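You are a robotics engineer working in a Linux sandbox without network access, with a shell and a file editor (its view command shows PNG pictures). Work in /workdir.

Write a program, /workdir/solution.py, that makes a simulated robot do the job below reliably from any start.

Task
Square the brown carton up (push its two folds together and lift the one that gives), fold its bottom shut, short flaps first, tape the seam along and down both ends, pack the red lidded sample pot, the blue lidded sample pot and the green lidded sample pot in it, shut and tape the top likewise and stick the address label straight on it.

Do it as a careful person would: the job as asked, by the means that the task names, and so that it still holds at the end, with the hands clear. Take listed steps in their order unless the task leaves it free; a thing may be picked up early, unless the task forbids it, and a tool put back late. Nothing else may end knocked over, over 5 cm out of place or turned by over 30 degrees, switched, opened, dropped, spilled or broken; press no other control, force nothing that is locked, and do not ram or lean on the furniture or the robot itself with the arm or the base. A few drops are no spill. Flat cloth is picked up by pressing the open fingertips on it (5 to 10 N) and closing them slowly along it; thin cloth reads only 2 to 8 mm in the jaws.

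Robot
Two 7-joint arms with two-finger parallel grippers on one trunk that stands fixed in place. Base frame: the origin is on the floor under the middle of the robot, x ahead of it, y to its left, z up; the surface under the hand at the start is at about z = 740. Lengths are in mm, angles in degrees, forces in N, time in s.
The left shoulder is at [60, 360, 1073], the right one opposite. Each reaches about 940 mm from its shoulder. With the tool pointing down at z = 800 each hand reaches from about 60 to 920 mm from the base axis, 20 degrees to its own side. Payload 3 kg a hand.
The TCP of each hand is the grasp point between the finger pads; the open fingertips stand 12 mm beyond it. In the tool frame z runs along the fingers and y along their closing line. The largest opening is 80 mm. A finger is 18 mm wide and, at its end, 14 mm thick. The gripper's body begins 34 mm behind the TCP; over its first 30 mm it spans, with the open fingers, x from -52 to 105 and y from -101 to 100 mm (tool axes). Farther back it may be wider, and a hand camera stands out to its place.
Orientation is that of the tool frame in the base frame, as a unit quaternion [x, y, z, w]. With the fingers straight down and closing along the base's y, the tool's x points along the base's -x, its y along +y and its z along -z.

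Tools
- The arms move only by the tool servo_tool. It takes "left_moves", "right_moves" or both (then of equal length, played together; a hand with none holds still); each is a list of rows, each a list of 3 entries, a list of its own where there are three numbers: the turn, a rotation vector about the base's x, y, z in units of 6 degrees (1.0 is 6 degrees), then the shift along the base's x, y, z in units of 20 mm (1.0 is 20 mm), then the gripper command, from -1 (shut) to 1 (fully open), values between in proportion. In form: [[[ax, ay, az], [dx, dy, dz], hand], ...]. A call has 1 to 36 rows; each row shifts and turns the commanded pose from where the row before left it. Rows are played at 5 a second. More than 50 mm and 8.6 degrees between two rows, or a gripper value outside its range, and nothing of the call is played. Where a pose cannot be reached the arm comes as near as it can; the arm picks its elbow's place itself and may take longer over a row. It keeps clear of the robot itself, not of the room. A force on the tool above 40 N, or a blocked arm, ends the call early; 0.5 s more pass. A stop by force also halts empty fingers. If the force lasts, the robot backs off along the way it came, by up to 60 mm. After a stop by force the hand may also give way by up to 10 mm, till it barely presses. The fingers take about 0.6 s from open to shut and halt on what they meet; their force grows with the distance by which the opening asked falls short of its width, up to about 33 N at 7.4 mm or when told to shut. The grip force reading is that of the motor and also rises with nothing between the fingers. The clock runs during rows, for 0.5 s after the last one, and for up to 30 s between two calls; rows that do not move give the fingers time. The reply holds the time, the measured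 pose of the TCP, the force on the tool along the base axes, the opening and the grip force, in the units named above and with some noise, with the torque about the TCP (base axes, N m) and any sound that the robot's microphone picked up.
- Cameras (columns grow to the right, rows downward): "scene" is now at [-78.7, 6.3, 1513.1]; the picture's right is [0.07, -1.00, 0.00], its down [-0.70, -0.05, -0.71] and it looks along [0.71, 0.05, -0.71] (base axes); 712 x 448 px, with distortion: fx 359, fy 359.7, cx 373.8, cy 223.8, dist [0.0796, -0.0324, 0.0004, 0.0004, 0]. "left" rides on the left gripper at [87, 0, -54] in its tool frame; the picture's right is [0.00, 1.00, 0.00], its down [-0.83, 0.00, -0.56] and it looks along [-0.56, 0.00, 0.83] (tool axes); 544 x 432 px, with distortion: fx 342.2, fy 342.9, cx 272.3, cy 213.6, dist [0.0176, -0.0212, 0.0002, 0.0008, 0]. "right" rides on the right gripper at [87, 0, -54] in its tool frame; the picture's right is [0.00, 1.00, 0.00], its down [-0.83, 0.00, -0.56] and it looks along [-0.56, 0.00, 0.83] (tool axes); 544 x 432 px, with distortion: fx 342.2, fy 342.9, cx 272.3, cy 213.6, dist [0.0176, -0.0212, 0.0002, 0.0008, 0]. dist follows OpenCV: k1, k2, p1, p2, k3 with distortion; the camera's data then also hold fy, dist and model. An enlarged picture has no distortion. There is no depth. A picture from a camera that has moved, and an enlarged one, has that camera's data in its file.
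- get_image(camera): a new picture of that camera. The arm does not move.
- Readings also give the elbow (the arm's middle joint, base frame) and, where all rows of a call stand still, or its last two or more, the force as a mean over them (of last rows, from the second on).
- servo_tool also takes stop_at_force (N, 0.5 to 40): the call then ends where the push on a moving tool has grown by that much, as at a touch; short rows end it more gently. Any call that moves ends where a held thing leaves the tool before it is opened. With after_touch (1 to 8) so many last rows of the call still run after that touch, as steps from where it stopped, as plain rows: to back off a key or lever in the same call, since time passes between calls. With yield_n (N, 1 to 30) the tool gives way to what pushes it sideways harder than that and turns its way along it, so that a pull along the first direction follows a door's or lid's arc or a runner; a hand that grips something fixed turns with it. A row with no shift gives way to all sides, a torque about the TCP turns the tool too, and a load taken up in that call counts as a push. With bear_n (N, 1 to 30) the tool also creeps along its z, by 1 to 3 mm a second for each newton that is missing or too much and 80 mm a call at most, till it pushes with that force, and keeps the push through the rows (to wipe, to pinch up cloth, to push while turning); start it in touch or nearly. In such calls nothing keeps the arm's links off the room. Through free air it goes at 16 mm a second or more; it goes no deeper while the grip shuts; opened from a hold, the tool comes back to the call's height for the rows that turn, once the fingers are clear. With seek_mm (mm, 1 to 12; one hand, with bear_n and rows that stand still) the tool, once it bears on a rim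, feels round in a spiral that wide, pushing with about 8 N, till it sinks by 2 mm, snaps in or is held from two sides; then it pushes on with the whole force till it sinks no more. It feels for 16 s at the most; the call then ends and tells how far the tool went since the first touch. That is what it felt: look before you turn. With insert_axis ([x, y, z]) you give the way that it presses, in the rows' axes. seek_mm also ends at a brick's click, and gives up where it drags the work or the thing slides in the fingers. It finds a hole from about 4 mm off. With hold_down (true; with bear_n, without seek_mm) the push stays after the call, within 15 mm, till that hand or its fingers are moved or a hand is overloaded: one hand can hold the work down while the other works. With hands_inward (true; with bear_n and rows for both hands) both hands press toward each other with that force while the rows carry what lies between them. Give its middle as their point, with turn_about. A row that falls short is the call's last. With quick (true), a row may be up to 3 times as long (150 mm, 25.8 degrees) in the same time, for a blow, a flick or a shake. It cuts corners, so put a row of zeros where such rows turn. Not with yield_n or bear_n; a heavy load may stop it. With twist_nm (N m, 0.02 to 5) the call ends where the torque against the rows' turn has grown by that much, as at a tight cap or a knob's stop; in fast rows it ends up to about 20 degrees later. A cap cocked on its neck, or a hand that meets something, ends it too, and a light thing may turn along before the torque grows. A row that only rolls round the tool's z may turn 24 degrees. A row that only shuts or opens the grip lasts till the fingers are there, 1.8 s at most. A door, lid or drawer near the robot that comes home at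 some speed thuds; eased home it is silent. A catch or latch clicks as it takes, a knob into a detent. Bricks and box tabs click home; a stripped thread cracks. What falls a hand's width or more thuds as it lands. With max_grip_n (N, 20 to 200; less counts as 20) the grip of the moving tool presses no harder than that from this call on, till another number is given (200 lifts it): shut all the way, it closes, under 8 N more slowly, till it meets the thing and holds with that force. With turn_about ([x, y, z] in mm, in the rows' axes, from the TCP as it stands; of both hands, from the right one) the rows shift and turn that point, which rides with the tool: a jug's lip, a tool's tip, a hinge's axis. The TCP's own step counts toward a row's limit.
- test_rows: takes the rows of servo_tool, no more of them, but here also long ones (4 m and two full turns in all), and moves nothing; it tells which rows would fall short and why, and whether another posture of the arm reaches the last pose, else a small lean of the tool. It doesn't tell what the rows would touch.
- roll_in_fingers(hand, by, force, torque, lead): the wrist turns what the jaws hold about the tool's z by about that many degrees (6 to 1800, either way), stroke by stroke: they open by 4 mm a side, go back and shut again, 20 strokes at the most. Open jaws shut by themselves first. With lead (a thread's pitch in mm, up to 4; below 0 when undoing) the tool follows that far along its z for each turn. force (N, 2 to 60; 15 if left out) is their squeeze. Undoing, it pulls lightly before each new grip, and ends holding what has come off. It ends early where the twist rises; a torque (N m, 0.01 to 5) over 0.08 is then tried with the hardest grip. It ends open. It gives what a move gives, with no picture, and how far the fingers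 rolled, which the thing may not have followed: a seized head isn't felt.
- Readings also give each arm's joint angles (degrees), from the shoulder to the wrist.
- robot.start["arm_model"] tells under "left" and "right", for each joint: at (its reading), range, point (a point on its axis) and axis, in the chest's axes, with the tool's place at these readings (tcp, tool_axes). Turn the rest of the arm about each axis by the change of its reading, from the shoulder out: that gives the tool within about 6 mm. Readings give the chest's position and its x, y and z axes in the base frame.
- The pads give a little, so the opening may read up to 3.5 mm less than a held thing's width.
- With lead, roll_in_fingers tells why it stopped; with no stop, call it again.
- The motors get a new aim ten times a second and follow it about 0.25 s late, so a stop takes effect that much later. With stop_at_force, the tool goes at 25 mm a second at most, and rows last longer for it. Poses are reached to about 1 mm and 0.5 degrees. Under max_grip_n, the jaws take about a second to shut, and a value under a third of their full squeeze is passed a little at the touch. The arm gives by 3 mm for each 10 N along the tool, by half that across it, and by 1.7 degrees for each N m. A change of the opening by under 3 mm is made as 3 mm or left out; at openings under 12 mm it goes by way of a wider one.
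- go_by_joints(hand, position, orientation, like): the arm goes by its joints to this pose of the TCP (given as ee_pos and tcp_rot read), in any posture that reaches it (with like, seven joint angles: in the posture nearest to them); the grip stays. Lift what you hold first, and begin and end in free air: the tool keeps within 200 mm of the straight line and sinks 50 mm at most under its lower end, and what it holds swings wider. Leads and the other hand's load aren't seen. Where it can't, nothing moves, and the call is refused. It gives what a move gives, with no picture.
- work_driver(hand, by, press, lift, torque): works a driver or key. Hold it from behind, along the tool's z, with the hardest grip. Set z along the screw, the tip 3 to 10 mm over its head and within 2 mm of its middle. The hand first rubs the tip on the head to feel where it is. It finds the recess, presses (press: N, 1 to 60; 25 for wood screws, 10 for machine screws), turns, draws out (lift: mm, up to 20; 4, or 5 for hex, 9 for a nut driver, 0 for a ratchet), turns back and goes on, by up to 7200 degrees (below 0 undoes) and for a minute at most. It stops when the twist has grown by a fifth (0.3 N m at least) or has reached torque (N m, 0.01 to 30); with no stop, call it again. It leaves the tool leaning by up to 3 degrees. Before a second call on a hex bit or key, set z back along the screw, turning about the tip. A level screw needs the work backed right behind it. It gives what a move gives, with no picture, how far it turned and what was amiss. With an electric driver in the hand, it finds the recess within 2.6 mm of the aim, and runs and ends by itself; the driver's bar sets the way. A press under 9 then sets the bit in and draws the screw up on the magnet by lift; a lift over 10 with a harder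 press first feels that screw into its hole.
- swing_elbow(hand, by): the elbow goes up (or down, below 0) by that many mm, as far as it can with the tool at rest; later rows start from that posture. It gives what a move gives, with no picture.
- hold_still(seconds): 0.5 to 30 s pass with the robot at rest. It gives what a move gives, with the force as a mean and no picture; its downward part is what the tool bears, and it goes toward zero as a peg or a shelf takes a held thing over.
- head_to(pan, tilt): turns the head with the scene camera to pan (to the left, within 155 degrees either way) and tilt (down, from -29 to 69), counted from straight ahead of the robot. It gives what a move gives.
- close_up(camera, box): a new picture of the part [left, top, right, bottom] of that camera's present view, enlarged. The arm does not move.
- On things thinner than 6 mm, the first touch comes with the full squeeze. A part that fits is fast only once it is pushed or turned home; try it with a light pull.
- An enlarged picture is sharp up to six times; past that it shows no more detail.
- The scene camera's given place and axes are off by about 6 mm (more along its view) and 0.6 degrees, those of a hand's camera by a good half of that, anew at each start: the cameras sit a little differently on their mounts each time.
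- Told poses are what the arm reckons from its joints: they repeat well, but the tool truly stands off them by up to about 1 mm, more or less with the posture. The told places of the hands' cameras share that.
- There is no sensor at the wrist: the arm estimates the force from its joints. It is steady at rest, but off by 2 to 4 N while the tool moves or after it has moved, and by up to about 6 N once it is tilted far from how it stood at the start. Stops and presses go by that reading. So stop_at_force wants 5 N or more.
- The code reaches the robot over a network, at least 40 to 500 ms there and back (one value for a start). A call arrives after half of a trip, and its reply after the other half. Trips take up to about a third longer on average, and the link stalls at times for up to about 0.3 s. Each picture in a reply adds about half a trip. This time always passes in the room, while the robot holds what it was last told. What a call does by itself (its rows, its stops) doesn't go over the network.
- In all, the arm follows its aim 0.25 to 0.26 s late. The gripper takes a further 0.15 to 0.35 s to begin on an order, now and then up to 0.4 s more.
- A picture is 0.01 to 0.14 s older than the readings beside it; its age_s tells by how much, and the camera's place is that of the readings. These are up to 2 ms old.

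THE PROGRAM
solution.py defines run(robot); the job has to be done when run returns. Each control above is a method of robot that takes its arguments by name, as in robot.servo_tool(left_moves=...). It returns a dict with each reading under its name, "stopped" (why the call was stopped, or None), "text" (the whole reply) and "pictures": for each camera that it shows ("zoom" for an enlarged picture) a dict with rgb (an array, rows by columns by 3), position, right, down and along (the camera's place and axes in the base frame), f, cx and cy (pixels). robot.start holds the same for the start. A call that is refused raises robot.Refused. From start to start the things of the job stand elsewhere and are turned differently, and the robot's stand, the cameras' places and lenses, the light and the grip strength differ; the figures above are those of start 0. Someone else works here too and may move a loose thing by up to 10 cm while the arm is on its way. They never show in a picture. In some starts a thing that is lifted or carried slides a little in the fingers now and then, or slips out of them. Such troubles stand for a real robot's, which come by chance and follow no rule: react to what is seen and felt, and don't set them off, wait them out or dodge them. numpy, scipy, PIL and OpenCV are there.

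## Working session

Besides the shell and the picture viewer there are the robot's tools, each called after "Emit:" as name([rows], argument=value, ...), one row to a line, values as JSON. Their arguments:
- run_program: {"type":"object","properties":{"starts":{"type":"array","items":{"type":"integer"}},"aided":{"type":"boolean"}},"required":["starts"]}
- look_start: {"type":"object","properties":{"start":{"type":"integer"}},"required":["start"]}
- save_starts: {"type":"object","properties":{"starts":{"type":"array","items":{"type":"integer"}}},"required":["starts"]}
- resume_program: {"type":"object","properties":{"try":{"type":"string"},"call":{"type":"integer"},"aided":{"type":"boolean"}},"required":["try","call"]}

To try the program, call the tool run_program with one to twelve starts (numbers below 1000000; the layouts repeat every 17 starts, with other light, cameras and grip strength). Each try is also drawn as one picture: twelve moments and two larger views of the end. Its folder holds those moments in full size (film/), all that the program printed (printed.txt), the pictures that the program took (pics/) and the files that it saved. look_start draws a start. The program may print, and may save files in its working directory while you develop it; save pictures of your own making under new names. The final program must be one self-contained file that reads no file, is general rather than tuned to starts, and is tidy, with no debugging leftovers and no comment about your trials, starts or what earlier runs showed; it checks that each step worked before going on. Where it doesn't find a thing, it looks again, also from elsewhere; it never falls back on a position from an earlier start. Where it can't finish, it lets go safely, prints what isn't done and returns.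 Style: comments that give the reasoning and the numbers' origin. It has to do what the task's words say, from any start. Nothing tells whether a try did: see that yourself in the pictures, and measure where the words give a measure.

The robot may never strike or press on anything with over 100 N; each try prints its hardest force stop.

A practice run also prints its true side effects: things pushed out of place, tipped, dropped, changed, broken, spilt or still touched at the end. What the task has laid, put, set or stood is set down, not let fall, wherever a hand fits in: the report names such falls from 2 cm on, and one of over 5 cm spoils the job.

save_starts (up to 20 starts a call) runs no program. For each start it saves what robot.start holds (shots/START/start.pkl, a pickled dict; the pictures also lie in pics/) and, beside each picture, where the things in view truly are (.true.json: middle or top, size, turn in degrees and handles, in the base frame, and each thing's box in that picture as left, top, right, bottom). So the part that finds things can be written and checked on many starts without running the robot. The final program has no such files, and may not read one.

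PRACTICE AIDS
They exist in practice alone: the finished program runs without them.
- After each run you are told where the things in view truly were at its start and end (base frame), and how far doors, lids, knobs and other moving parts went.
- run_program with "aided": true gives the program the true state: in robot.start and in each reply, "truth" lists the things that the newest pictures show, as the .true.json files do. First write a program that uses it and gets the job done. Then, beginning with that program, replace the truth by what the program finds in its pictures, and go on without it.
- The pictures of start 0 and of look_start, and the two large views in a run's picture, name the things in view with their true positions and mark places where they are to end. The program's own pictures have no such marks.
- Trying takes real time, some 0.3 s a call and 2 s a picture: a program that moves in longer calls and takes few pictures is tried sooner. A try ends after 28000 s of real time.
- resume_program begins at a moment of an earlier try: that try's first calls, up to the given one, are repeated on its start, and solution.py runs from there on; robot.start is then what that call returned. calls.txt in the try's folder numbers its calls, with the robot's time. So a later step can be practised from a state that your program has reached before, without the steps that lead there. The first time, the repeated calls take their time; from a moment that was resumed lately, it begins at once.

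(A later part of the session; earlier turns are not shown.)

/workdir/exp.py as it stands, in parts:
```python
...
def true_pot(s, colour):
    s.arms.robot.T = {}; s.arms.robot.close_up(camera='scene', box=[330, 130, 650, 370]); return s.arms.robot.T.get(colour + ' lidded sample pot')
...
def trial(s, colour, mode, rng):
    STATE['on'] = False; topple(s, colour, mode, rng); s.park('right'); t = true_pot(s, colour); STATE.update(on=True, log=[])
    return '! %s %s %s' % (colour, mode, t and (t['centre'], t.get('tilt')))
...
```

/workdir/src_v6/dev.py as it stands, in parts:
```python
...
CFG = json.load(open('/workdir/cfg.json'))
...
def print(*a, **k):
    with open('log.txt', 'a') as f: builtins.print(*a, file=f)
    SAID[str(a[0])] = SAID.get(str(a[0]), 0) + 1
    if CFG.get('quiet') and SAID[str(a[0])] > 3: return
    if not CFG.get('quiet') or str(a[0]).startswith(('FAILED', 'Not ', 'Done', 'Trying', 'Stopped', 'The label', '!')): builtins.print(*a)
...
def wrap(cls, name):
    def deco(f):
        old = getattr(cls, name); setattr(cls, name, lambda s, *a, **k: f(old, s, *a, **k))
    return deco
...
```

Emit:
run_program(starts=[3,6,11,13,15], aided=true)

```text
start 3: the program ran to its end; ended at 184 s after 86 calls; force stops 0; side effects: wc red was dropped, not set down; red lidded sample pot was let fall 27 cm into its place; picture: runs/145_start3/film.png
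truly, at the start (base frame, mm): brown carton middle [703.0, 80.0, 742.0], turned -97.0 degrees; red lidded sample pot middle [573.0, -248.0, 769.0], turned -90.0 degrees; brown carton inside top [654.0, 86.0, 813.0], turned -97.0 degrees; blue lidded sample pot middle [653.0, -249.0, 769.0], turned -90.0 degrees; green lidded sample pot middle [733.0, -249.0, 769.0], turned -90.0 degrees; address label middle [633.0, 302.0, 823.0], turned -87.0 degrees; label feeder middle [666.0, 304.0, 785.0], turned -87.0 degrees; label board middle [650.0, 303.0, 744.0], turned -87.0 degrees; brown carton left bottom flap middle [620.0, 121.0, 748.0], turned to 0.0 degrees (shut 90.0, open 0.0); brown carton front bottom flap middle [612.0, 92.0, 742.0], turned to 0.0 degrees (shut 90.0, open 0.0); brown carton right bottom flap middle [594.0, -78.0, 744.0], turned to -0.0 degrees (shut 90.0, open 0.0); brown carton left wall middle [707.0, 110.0, 748.0], turned to 2.0 degrees (shut 90.0, open 0.0); brown carton back bottom flap middle [594.0, -47.0, 751.0], turned to 0.0 degrees (shut 90.0, open 0.0); red tape gun middle [691.0, -373.0, 777.0], turned 0.0 degrees; brown carton right wall middle [681.0, -89.0, 744.0], turned to 2.0 degrees (shut 90.0, open 0.0); sample board middle [698.0, -334.0, 744.0], turned -90.0 degrees
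truly, at the end (base frame, mm): brown carton middle [700.0, 77.0, 745.0], turned -97.0 degrees; red lidded sample pot middle [565.0, -139.0, 769.0], turned -165.0 degrees; brown carton inside top [650.0, 80.0, 817.0], turned -97.0 degrees; blue lidded sample pot middle [653.0, -249.0, 769.0], turned -90.0 degrees; green lidded sample pot middle [733.0, -249.0, 769.0], turned -90.0 degrees; address label middle [633.0, 302.0, 823.0], turned -87.0 degrees; label feeder middle [666.0, 304.0, 785.0], turned -87.0 degrees; red tape gun middle [691.0, -373.0, 777.0], turned 0.0 degrees; label board middle [650.0, 303.0, 744.0], turned -87.0 degrees; sample board middle [698.0, -334.0, 744.0], turned -90.0 degrees; brown carton right bottom flap middle [593.0, -82.0, 742.0], turned to -0.1 degrees (shut 90.0, open 0.0); brown carton left bottom flap middle [616.0, 117.0, 753.0], turned to 0.3 degrees (shut 90.0, open 0.0); brown carton right wall middle [680.0, -92.0, 742.0], turned to 2.0 degrees (shut 90.0, open 0.0); brown carton back bottom flap middle [593.0, -52.0, 749.0], turned to 0.5 degrees (shut 90.0, open 0.0); brown carton back wall middle [683.0, -62.0, 749.0], turned to 178.0 degrees (shut 90.0, open 0.0); brown carton front bottom flap middle [609.0, 87.0, 745.0], turned to -0.0 degrees (shut 90.0, open 0.0)
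truly, parts that move: brown carton left bottom flap turns from 90 (shut) to 0 (open) degrees: 0 at the start, 0 to 0.3 on the way, 0.3 at the end; brown carton front bottom flap turns from 90 (shut) to 0 (open) degrees: 0 at the start, 0 to 0 on the way, -0 at the end; brown carton right bottom flap turns from 90 (shut) to 0 (open) degrees: -0 at the start, -0.1 to -0 on the way, -0.1 at the end; brown carton left wall turns from 90 (shut) to 0 (open) degrees: 2 at the start, 2 to 2 on the way, 2 at the end; brown carton back bottom flap turns from 90 (shut) to 0 (open) degrees: 0 at the start, 0 to 0.5 on the way, 0.5 at the end; brown carton right wall turns from 90 (shut) to 0 (open) degrees: 2 at the start, 2 to 2 on the way, 2 at the end; brown carton back wall turns from 90 (shut) to 0 (open) degrees: 178 at the start, 178 to 178 on the way, 178 at the end; brown carton right top flap turns from 90 (shut) to 0 (open) degrees: -0 at the start, -0 to -0 on the way, -0 at the end
! not found approach red pot [ 576.7 -266.9 0. ] err [-3.3 0.1 0. ] q 0.16 best 0.46
! not found seek red pot [ 731.5 -249.9 0. ] err [151.5 17.1 0. ] <<< q 0.76 best 0.71
! red back ([580.0, -267.0, 771.0], 85) ['seek', '85/3', '85/248']
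! SHORT 82 ('put', 27) [' out of reach, approached as far as the arm can: row 11 (row 11: the arm is stretched; short by 20.0 mm and 0.0 degrees)'] [-14.3, -8.7, 11.5, 126.9, 2.0, 61.5, -3.8] [53.0, 69.4, -39.9, 26.0, 21.0, 102.0, -55.1]
!   heard 83 ('park', 927)  thud
FAILED 1 (Failed(OutOfReach('a pose was out of reach')), [901, 50])

start 6: the program ran to its end; ended at 311 s after 142 calls; force stops 0; side effects: wc blue was dropped, not set down; blue lidded sample pot was let fall 28 cm into its place; picture: runs/145_start6/film.png
truly, at the start (base frame, mm): brown carton middle [690.0, 52.0, 742.0], turned -93.0 degrees; red lidded sample pot middle [574.0, -245.0, 770.0], turned -87.0 degrees; brown carton inside top [641.0, 54.0, 813.0], turned -93.0 degrees; blue lidded sample pot middle [654.0, -240.0, 770.0], turned -87.0 degrees; green lidded sample pot middle [734.0, -236.0, 770.0], turned -87.0 degrees; address label middle [723.0, 316.0, 823.0], turned -128.0 degrees; brown carton left bottom flap middle [605.0, 86.0, 748.0], turned to 0.0 degrees (shut 90.0, open 0.0); brown carton front bottom flap middle [599.0, 56.0, 742.0], turned to 0.0 degrees (shut 90.0, open 0.0); brown carton left wall middle [692.0, 82.0, 748.0], turned to 2.0 degrees (shut 90.0, open 0.0); label feeder middle [749.0, 296.0, 785.0], turned -128.0 degrees; red tape gun middle [699.0, -362.0, 777.0], turned 3.0 degrees; brown carton back bottom flap middle [593.0, -83.0, 751.0], turned to 0.0 degrees (shut 90.0, open 0.0); brown carton right bottom flap middle [595.0, -114.0, 744.0], turned to -0.0 degrees (shut 90.0, open 0.0); sample board middle [704.0, -322.0, 744.0], turned -87.0 degrees; brown carton right wall middle [682.0, -118.0, 744.0], turned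 to 2.0 degrees (shut 90.0, open 0.0); label board middle [737.0, 306.0, 744.0], turned -128.0 degrees
truly, at the end (base frame, mm): brown carton middle [690.0, 52.0, 743.0], turned -93.0 degrees; red lidded sample pot middle [634.0, 29.0, 775.0], turned -161.0 degrees; brown carton inside top [641.0, 54.0, 814.0], turned -93.0 degrees; blue lidded sample pot middle [580.0, -160.0, 772.0], turned -100.0 degrees; green lidded sample pot middle [734.0, -235.0, 770.0], turned -86.0 degrees; address label middle [723.0, 316.0, 823.0], turned -128.0 degrees; red tape gun middle [700.0, -362.0, 777.0], turned 4.0 degrees; label feeder middle [749.0, 296.0, 785.0], turned -128.0 degrees; sample board middle [705.0, -322.0, 744.0], turned -87.0 degrees; label board middle [737.0, 306.0, 744.0], turned -128.0 degrees; brown carton right bottom flap middle [595.0, -114.0, 744.0], turned to 0.0 degrees (shut 90.0, open 0.0); brown carton back bottom flap middle [593.0, -83.0, 750.0], turned to 0.4 degrees (shut 90.0, open 0.0); brown carton right wall middle [683.0, -118.0, 744.0], turned to 2.0 degrees (shut 90.0, open 0.0); brown carton back wall middle [684.0, -87.0, 750.0], turned to 178.0 degrees (shut 90.0, open 0.0); brown carton left bottom flap middle [604.0, 86.0, 749.0], turned to 0.4 degrees (shut 90.0, open 0.0); brown carton right top flap middle [770.0, -121.0, 744.0], turned to 0.2 degrees (shut 90.0, open 0.0)
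truly, parts that move: brown carton left bottom flap turns from 90 (shut) to 0 (open) degrees: 0 at the start, 0 to 0.4 on the way, 0.4 at the end; brown carton front bottom flap turns from 90 (shut) to 0 (open) degrees: 0 at the start, 0 to 0 on the way, 0 at the end; brown carton left wall turns from 90 (shut) to 0 (open) degrees: 2 at the start, 2 to 2 on the way, 2 at the end; brown carton back bottom flap turns from 90 (shut) to 0 (open) degrees: 0 at the start, 0 to 0.4 on the way, 0.4 at the end; brown carton right bottom flap turns from 90 (shut) to 0 (open) degrees: -0 at the start, -0 to -0 on the way, 0 at the end; brown carton right wall turns from 90 (shut) to 0 (open) degrees: 2 at the start, 2 to 2 on the way, 2 at the end; brown carton back wall turns from 90 (shut) to 0 (open) degrees: 178 at the start, 178 to 178 on the way, 178 at the end; brown carton right top flap turns from 90 (shut) to 0 (open) degrees: -0 at the start, -0 to 0.2 on the way, 0.2 at the end
! not found approach red pot [ 569.7 -282.4 0. ] err [-41.3 28.6 0. ] <<< q 0.09 best 0.18
! not found seek red pot [ 653.8 -240.1 0. ] err [42.8 70.9 0. ] <<< q 0.72 best 0.70
! red side ([611.0, -311.0, 771.0], 85) ['seek', '85/-117']
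! not found approach blue pot [ 699.5 -268.5 0. ] err [129.5 -3.5 0. ] <<< q 0.09 best 0.54
! blue back ([570.0, -265.0, 771.0], 85) ['seek', '85/-25', '85/248']
! SHORT 138 ('put', 27) [' out of reach, approached as far as the arm can: row 10 (row 10: the arm is stretched; short by 11.0 mm and 0.0 degrees)'] [-9.6, -8.5, 7.2, 126.8, 1.3, 61.8, -3.0] [47.0, 65.6, -29.3, 30.8, 14.9, 94.6, -57.5]
!   heard 139 ('park', 927)  thud
FAILED 1 (Failed(OutOfReach('a pose was out of reach')), [901, 50])

start 11: the program ran to its end; ended at 226 s after 105 calls; force stops 0; side effects: blue lidded sample pot was let fall 3 cm into its place; picture: runs/145_start11/film.png
truly, at the start (base frame, mm): brown carton middle [705.0, 62.0, 742.0], turned -96.0 degrees; red lidded sample pot middle [589.0, -216.0, 770.0], turned -93.0 degrees; brown carton inside top [656.0, 66.0, 813.0], turned -96.0 degrees; blue lidded sample pot middle [669.0, -221.0, 770.0], turned -93.0 degrees; green lidded sample pot middle [749.0, -225.0, 770.0], turned -93.0 degrees; address label middle [675.0, 279.0, 823.0], turned -78.0 degrees; brown carton left bottom flap middle [621.0, 100.0, 748.0], turned to 0.0 degrees (shut 90.0, open 0.0); brown carton front bottom flap middle [614.0, 70.0, 742.0], turned to 0.0 degrees (shut 90.0, open 0.0); brown carton left wall middle [708.0, 92.0, 748.0], turned to 2.0 degrees (shut 90.0, open 0.0); label feeder middle [707.0, 286.0, 785.0], turned -78.0 degrees; red tape gun middle [700.0, -347.0, 777.0], turned -3.0 degrees; label board middle [691.0, 282.0, 744.0], turned -78.0 degrees; brown carton back bottom flap middle [601.0, -69.0, 751.0], turned to 0.0 degrees (shut 90.0, open 0.0); sample board middle [709.0, -308.0, 744.0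], turned -93.0 degrees; brown carton right bottom flap middle [602.0, -99.0, 744.0], turned to -0.0 degrees (shut 90.0, open 0.0); brown carton right wall middle [689.0, -108.0, 744.0], turned to 2.0 degrees (shut 90.0, open 0.0)
truly, at the end (base frame, mm): brown carton middle [705.0, 62.0, 742.0], turned -96.0 degrees; red lidded sample pot middle [649.0, 108.0, 771.0], turned -110.0 degrees; brown carton inside top [656.0, 66.0, 813.0], turned -96.0 degrees; blue lidded sample pot middle [582.0, -250.0, 770.0], turned -99.0 degrees; green lidded sample pot middle [748.0, -225.0, 770.0], turned -93.0 degrees; address label middle [675.0, 279.0, 823.0], turned -78.0 degrees; label feeder middle [707.0, 286.0, 785.0], turned -78.0 degrees; red tape gun middle [700.0, -347.0, 778.0], turned -3.0 degrees; sample board middle [709.0, -308.0, 745.0], turned -93.0 degrees; label board middle [691.0, 282.0, 744.0], turned -78.0 degrees; brown carton right bottom flap middle [602.0, -99.0, 744.0], turned to -0.0 degrees (shut 90.0, open 0.0); brown carton back bottom flap middle [601.0, -69.0, 751.0], turned to 0.0 degrees (shut 90.0, open 0.0); brown carton right wall middle [689.0, -108.0, 744.0], turned to 2.0 degrees (shut 90.0, open 0.0); brown carton back wall middle [692.0, -78.0, 751.0], turned to 178.0 degrees (shut 90.0, open 0.0); brown carton left bottom flap middle [621.0, 100.0, 748.0], turned to 0.0 degrees (shut 90.0, open 0.0)
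truly, parts that move: brown carton left bottom flap turns from 90 (shut) to 0 (open) degrees: 0 at the start, 0 to 0 on the way, 0 at the end; brown carton front bottom flap turns from 90 (shut) to 0 (open) degrees: 0 at the start, 0 to 0 on the way, 0 at the end; brown carton left wall turns from 90 (shut) to 0 (open) degrees: 2 at the start, 2 to 2 on the way, 2 at the end; brown carton back bottom flap turns from 90 (shut) to 0 (open) degrees: 0 at the start, 0 to 0 on the way, 0 at the end; brown carton right bottom flap turns from 90 (shut) to 0 (open) degrees: -0 at the start, -0 to -0 on the way, -0 at the end; brown carton right wall turns from 90 (shut) to 0 (open) degrees: 2 at the start, 2 to 2 on the way, 2 at the end; brown carton back wall turns from 90 (shut) to 0 (open) degrees: 178 at the start, 178 to 178 on the way, 178 at the end; brown carton right top flap turns from 90 (shut) to 0 (open) degrees: -0 at the start, -0 to -0 on the way, -0 at the end
! not found approach red pot [ 583. -229.3 0. ] err [-10. 50.7 0. ] <<< q 0.13 best 0.16
! not found seek red pot [ 696. -295.9 0. ] err [103. -15.9 0. ] <<< q 0.12 best 0.58
! red side ([594.0, -280.0, 771.0], 85) ['seek', '85/-97']
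! STOP 101 ('grab', 32) stopped in row 5 (right hand): the held thing left the tool; the comma [559.8, 380.0, 1080.7] [0.3, 0.6, 1.9] [-0.24, -0.19, 0.03] [-10.3, -8.5, 7.7, 126.9, 1.4, 61.7, -3.6] [95.1, 355.0, 1398.1] [578.7, -251.8, 872.8] [0.8, 2.0, -0.9] [-0.17, 0.01, -0.05] [49.4, 19.1, -36.5, 131.2, 20.1, 34.5, -92.3] [205.0, -265.9, 1350.0]
FAILED 1 (Failed(Failed('stopped in row 5 (right hand): the held thing left the tool; the commanded pose is now the measured one')), [901, 50])

start 13: the program ran to its end; ended at 295 s after 142 calls; force stops 0; side effects: wc blue was dropped, not set down; blue lidded sample pot was let fall 28 cm into its place; picture: runs/145_start13/film.png
truly, at the start (base frame, mm): brown carton middle [675.0, 62.0, 742.0], turned -95.0 degrees; red lidded sample pot middle [572.0, -240.0, 770.0], turned -89.0 degrees; brown carton inside top [625.0, 66.0, 813.0], turned -95.0 degrees; blue lidded sample pot middle [652.0, -238.0, 770.0], turned -89.0 degrees; green lidded sample pot middle [732.0, -237.0, 770.0], turned -89.0 degrees; address label middle [715.0, 286.0, 823.0], turned -66.0 degrees; brown carton left bottom flap middle [590.0, 99.0, 748.0], turned to 0.0 degrees (shut 90.0, open 0.0); brown carton front bottom flap middle [584.0, 69.0, 742.0], turned to 0.0 degrees (shut 90.0, open 0.0); brown carton left wall middle [677.0, 92.0, 748.0], turned to 2.0 degrees (shut 90.0, open 0.0); label feeder middle [745.0, 300.0, 785.0], turned -66.0 degrees; brown carton back bottom flap middle [572.0, -70.0, 751.0], turned to 0.0 degrees (shut 90.0, open 0.0); brown carton left top flap middle [764.0, 85.0, 748.0], turned to 0.0 degrees (shut 90.0, open 0.0); label board middle [730.0, 293.0, 744.0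], turned -66.0 degrees; brown carton front top flap middle [766.0, 55.0, 742.0], turned to 0.0 degrees (shut 90.0, open 0.0); brown carton back wall middle [663.0, -77.0, 751.0], turned to 178.0 degrees (shut 90.0, open 0.0); brown carton right bottom flap middle [574.0, -100.0, 744.0], turned to -0.0 degrees (shut 90.0, open 0.0)
truly, at the end (base frame, mm): red lidded sample pot middle [608.0, 62.0, 774.0], turned -46.0 degrees; brown carton inside top [625.0, 66.0, 813.0], turned -95.0 degrees; blue lidded sample pot middle [560.0, -181.0, 768.0], turned -132.0 degrees; green lidded sample pot middle [729.0, -238.0, 770.0], turned -89.0 degrees; address label middle [715.0, 286.0, 823.0], turned -66.0 degrees; red tape gun middle [698.0, -371.0, 778.0], turned 0.0 degrees; label feeder middle [745.0, 300.0, 785.0], turned -66.0 degrees; sample board middle [698.0, -323.0, 745.0], turned -89.0 degrees; label board middle [730.0, 293.0, 744.0], turned -66.0 degrees; brown carton right bottom flap middle [574.0, -100.0, 744.0], turned to 0.2 degrees (shut 90.0, open 0.0); brown carton right wall middle [661.0, -107.0, 744.0], turned to 2.0 degrees (shut 90.0, open 0.0); brown carton back bottom flap middle [572.0, -70.0, 750.0], turned to 0.2 degrees (shut 90.0, open 0.0); brown carton back wall middle [663.0, -77.0, 751.0], turned to 178.0 degrees (shut 90.0, open 0.0); brown carton left bottom flap middle [590.0, 99.0, 748.0], turned to 0.4 degrees (shut 90.0, open 0.0); brown carton right top flap middle [748.0, -114.0, 744.0], turned to -0.0 degrees (shut 90.0, open 0.0)
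truly, parts that move: brown carton left bottom flap turns from 90 (shut) to 0 (open) degrees: 0 at the start, 0 to 0.4 on the way, 0.4 at the end; brown carton front bottom flap turns from 90 (shut) to 0 (open) degrees: 0 at the start, 0 to 0 on the way, 0 at the end; brown carton left wall turns from 90 (shut) to 0 (open) degrees: 2 at the start, 2 to 2 on the way, 2 at the end; brown carton back bottom flap turns from 90 (shut) to 0 (open) degrees: 0 at the start, 0 to 0.2 on the way, 0.2 at the end; brown carton left top flap turns from 90 (shut) to 0 (open) degrees: 0 at the start, 0 to 0 on the way, 0 at the end; brown carton front top flap turns from 90 (shut) to 0 (open) degrees: 0 at the start, 0 to 0 on the way, 0 at the end; brown carton back wall turns from 90 (shut) to 0 (open) degrees: 178 at the start, 178 to 178 on the way, 178 at the end; brown carton right bottom flap turns from 90 (shut) to 0 (open) degrees: -0 at the start, -0 to 0.2 on the way, 0.2 at the end
! not found approach red pot [ 572.1 -284. 0. ] err [1.1 8. 0. ] <<< q 0.07 best 0.24
! not found seek red pot [ 729.2 -236.9 0. ] err [158.2 55.1 0. ] <<< q 0.76 best 0.74
! red back ([571.0, -292.0, 771.0], 85) ['seek', '85/-31', '85/250']
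! not found approach blue pot [ 627.6 -251.5 0. ] err [-25.4 37.5 0. ] <<< q 0.11 best 0.58
! blue side ([653.0, -289.0, 771.0], 85) ['seek', '85/-130']
! SHORT 139 ('put', 27) ['d out of reach, approached as far as the arm can: row 10 (row 10: the arm is stretched; short by 9.0 mm and 0.0 degrees)'] [-7.0, -8.5, 4.5, 126.8, 0.9, 61.7, -3.1] [33.3, 67.5, 24.6, 25.3, -32.9, 98.7, -47.0]
!   heard 140 ('park', 927)  thud
FAILED 1 (Failed(OutOfReach('a pose was out of reach')), [901, 50])

start 15: the program ran to its end; ended at 148 s after 72 calls; force stops 0; side effects: wc red was dropped, not set down; picture: runs/145_start15/film.png
truly, at the start (base frame, mm): brown carton middle [735.0, 50.0, 742.0], turned -86.0 degrees; red lidded sample pot middle [574.0, -250.0, 770.0], turned -85.0 degrees; brown carton inside top [686.0, 46.0, 813.0], turned -86.0 degrees; blue lidded sample pot middle [654.0, -243.0, 770.0], turned -85.0 degrees; green lidded sample pot middle [733.0, -236.0, 770.0], turned -85.0 degrees; address label middle [646.0, 283.0, 823.0], turned -94.0 degrees; red tape gun middle [703.0, -364.0, 777.0], turned 5.0 degrees; brown carton right bottom flap middle [660.0, -126.0, 744.0], turned to -0.0 degrees (shut 90.0, open 0.0); sample board middle [706.0, -324.0, 744.0], turned -85.0 degrees; brown carton back bottom flap middle [654.0, -96.0, 751.0], turned to 0.0 degrees (shut 90.0, open 0.0); brown carton right wall middle [748.0, -120.0, 744.0], turned to 2.0 degrees (shut 90.0, open 0.0); label feeder middle [679.0, 281.0, 785.0], turned -94.0 degrees; brown carton back wall middle [745.0, -90.0, 751.0], turned to 178.0 degrees (shut 90.0, open 0.0); label board middle [663.0, 282.0, 744.0], turned -94.0 degrees; brown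 carton back top flap middle [837.0, -83.0, 751.0], turned to 0.0 degrees (shut 90.0, open 0.0); brown carton left bottom flap middle [646.0, 73.0, 748.0], turned to 0.0 degrees (shut 90.0, open 0.0)
truly, at the end (base frame, mm): brown carton middle [735.0, 50.0, 742.0], turned -86.0 degrees; red lidded sample pot middle [664.0, 169.0, 762.0], turned 66.0 degrees; brown carton inside top [686.0, 46.0, 813.0], turned -86.0 degrees; blue lidded sample pot middle [654.0, -243.0, 770.0], turned -85.0 degrees; green lidded sample pot middle [733.0, -236.0, 770.0], turned -85.0 degrees; address label middle [646.0, 284.0, 823.0], turned -94.0 degrees; label feeder middle [679.0, 281.0, 785.0], turned -94.0 degrees; red tape gun middle [703.0, -364.0, 777.0], turned 5.0 degrees; label board middle [663.0, 282.0, 744.0], turned -94.0 degrees; sample board middle [706.0, -324.0, 744.0], turned -85.0 degrees; brown carton right bottom flap middle [660.0, -126.0, 744.0], turned to -0.1 degrees (shut 90.0, open 0.0); brown carton back bottom flap middle [654.0, -96.0, 750.0], turned to 0.5 degrees (shut 90.0, open 0.0); brown carton right wall middle [748.0, -120.0, 744.0], turned to 2.0 degrees (shut 90.0, open 0.0); brown carton back wall middle [745.0, -90.0, 751.0], turned to 178.0 degrees (shut 90.0, open 0.0)
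truly, parts that move: brown carton right bottom flap turns from 90 (shut) to 0 (open) degrees: -0 at the start, -0.1 to -0 on the way, -0.1 at the end; brown carton back bottom flap turns from 90 (shut) to 0 (open) degrees: 0 at the start, 0 to 0.5 on the way, 0.5 at the end; brown carton right wall turns from 90 (shut) to 0 (open) degrees: 2 at the start, 2 to 2 on the way, 2 at the end; brown carton back wall turns from 90 (shut) to 0 (open) degrees: 178 at the start, 178 to 178 on the way, 178 at the end; brown carton back top flap turns from 90 (shut) to 0 (open) degrees: 0 at the start, 0 to 0 on the way, 0 at the end; brown carton left bottom flap turns from 90 (shut) to 0 (open) degrees: 0 at the start, 0 to 0 on the way, 0 at the end; brown carton left wall turns from 90 (shut) to 0 (open) degrees: 2 at the start, 2 to 2 on the way, 2 at the end; brown carton front bottom flap turns from 90 (shut) to 0 (open) degrees: 0 at the start, 0 to 0 on the way, 0 at the end
! not found approach red pot [ 569.7 -279.6 0. ] err [-46.3 21.4 0. ] <<< q 0.14 best 0.19
! not found seek red pot [ 653.3 -242.9 0. ] err [37.3 58.1 0. ] <<< q 0.67 best 0.68
! red side ([616.0, -301.0, 771.0], 85) ['seek', '85/-109']
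! SHORT 69 ('put', 27) ['d out of reach, approached as far as the arm can: row 10 (row 10: the arm is stretched; short by 7.0 mm and 0.0 degrees)'] [-20.9, -9.2, 17.9, 127.1, 3.3, 61.6, -4.7] [34.0, 68.0, 25.2, 24.4, -37.7, 103.6, -47.6]
!   heard 70 ('park', 927)  thud
FAILED 1 (Failed(OutOfReach('a pose was out of reach')), [901, 50])
```

```bash
cd /workdir; cat >> exp.py <<'EOF'
if CFG['exp'] == 2:
    DONE = set()
    @wrap(Job, 'pack_pot')
    def _(old, s, colour):
        rng = np.random.default_rng(int(abs(s.board.x * 1000)) % 9999 + len(colour) + int(CFG.get('seed', 0)))
        said = '! again ' + colour; STATE['log'] = []
        if colour not in DONE:
            DONE.add(colour); said = trial(s, colour, rng.choice(['side', 'lid', 'lid', 'back', 'drop']), rng)
        try: return old(s, colour)
        finally: print(said, STATE['log'], 'ends', (lambda t: t and (t['centre'], t.get('tilt')))(true_pot(s, colour)))
    @wrap(Eyes, 'find')
    def _(old, s, guesses, *a, **k):
        global print
        keep = print
        if isinstance(guesses[0], Pot) and not guesses[0].tilt: print = lambda *a: None
        try: return old(s, guesses, *a, **k)
        finally: print = keep
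EOF
./mk quiet exp=2; python3 ft2.py 145 | cut -c1-900
```

```text
145_start11 near0/85 q0.13 f0.16 e51.7; SEEK red [s0.52 q0.12 f0.44/0.58 e104 | *s0.84 q0.45 f0.69/0.76 e8 | s0.36 q0.29 f0.58/0.59 e99]; near85/85 q0.71 f1.07 e2.3; still85 q0.67 d1.7
145_start13 near0/85 q0.07 f0.24 e8.1; SEEK red [s0.68 q0.76 f0.63/0.74 e167 | *s0.75 q0.59 f0.81/0.90 e1 | s0.40 q0.28 f0.57/0.66 e9]; near85/85 q0.46 f0.89 e0.6; still85 q0.43 d0.7; near85/85 q0.66 f1.02 e0.9; still85 q0.66 d0.9; near0/85 q0.11 f0.58 e45.3; SEEK blue [s0.64 q0.71 f0.66/0.71 e92 | *s0.95 q0.58 f1.03/0.97 e2 | s0.46 q0.21 f0.70/0.55 e7]; near85/85 q0.65 f1.06 e0.3; still85 q0.55 d0.7
145_start15 near0/85 q0.14 f0.19 e51.0; SEEK red [s0.66 q0.67 f0.68/0.68 e69 | *s0.81 q0.57 f0.83/0.93 e1 | s0.35 q0.21 f0.48/0.48 e4]; near85/85 q0.69 f0.94 e1.3; still85 q0.67 d0.8
145_start3 near0/85 q0.16 f0.46 e3.3; SEEK red [s0.65 q0.76 f0.63/0.71 e152 | *s0.75 q0.58 f0.79/0.92 e2 | s0.33 q0.27 f0.52/0.53 e74]; near85/85 q0.56 f0.87 e1.0; still85 q0.34 d0.5; near85/85 q0.62 f0.96 e1.2; still85 q0.49 d1.6
145_start6 near0/85 q0.09 f0.18 e50.3; SEEK red [s0.63 q0.72 f0.70/0.67 e83 | *s0.81 q0.52 f0.80/0.75 e3 | s0.39 q0.27 f0.63/0.57 e85]; near85/85 q0.69 f1.02 e0.9; still85 q0.76 d0.4; near0/85 q0.09 f0.54 e129.6; SEEK blue [s0.70 q0.81 f0.77/0.72 e166 | *s0.91 q0.62 f1.06/0.96 e1 | s0.51 q0.31 f0.69/0.85 e9]; near85/85 q0.49 f0.89 e0.6; still85 q0.46 d0.6; near85/85 q0.71 f1.05 e0.6; still85 q0.54 d1.2
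```

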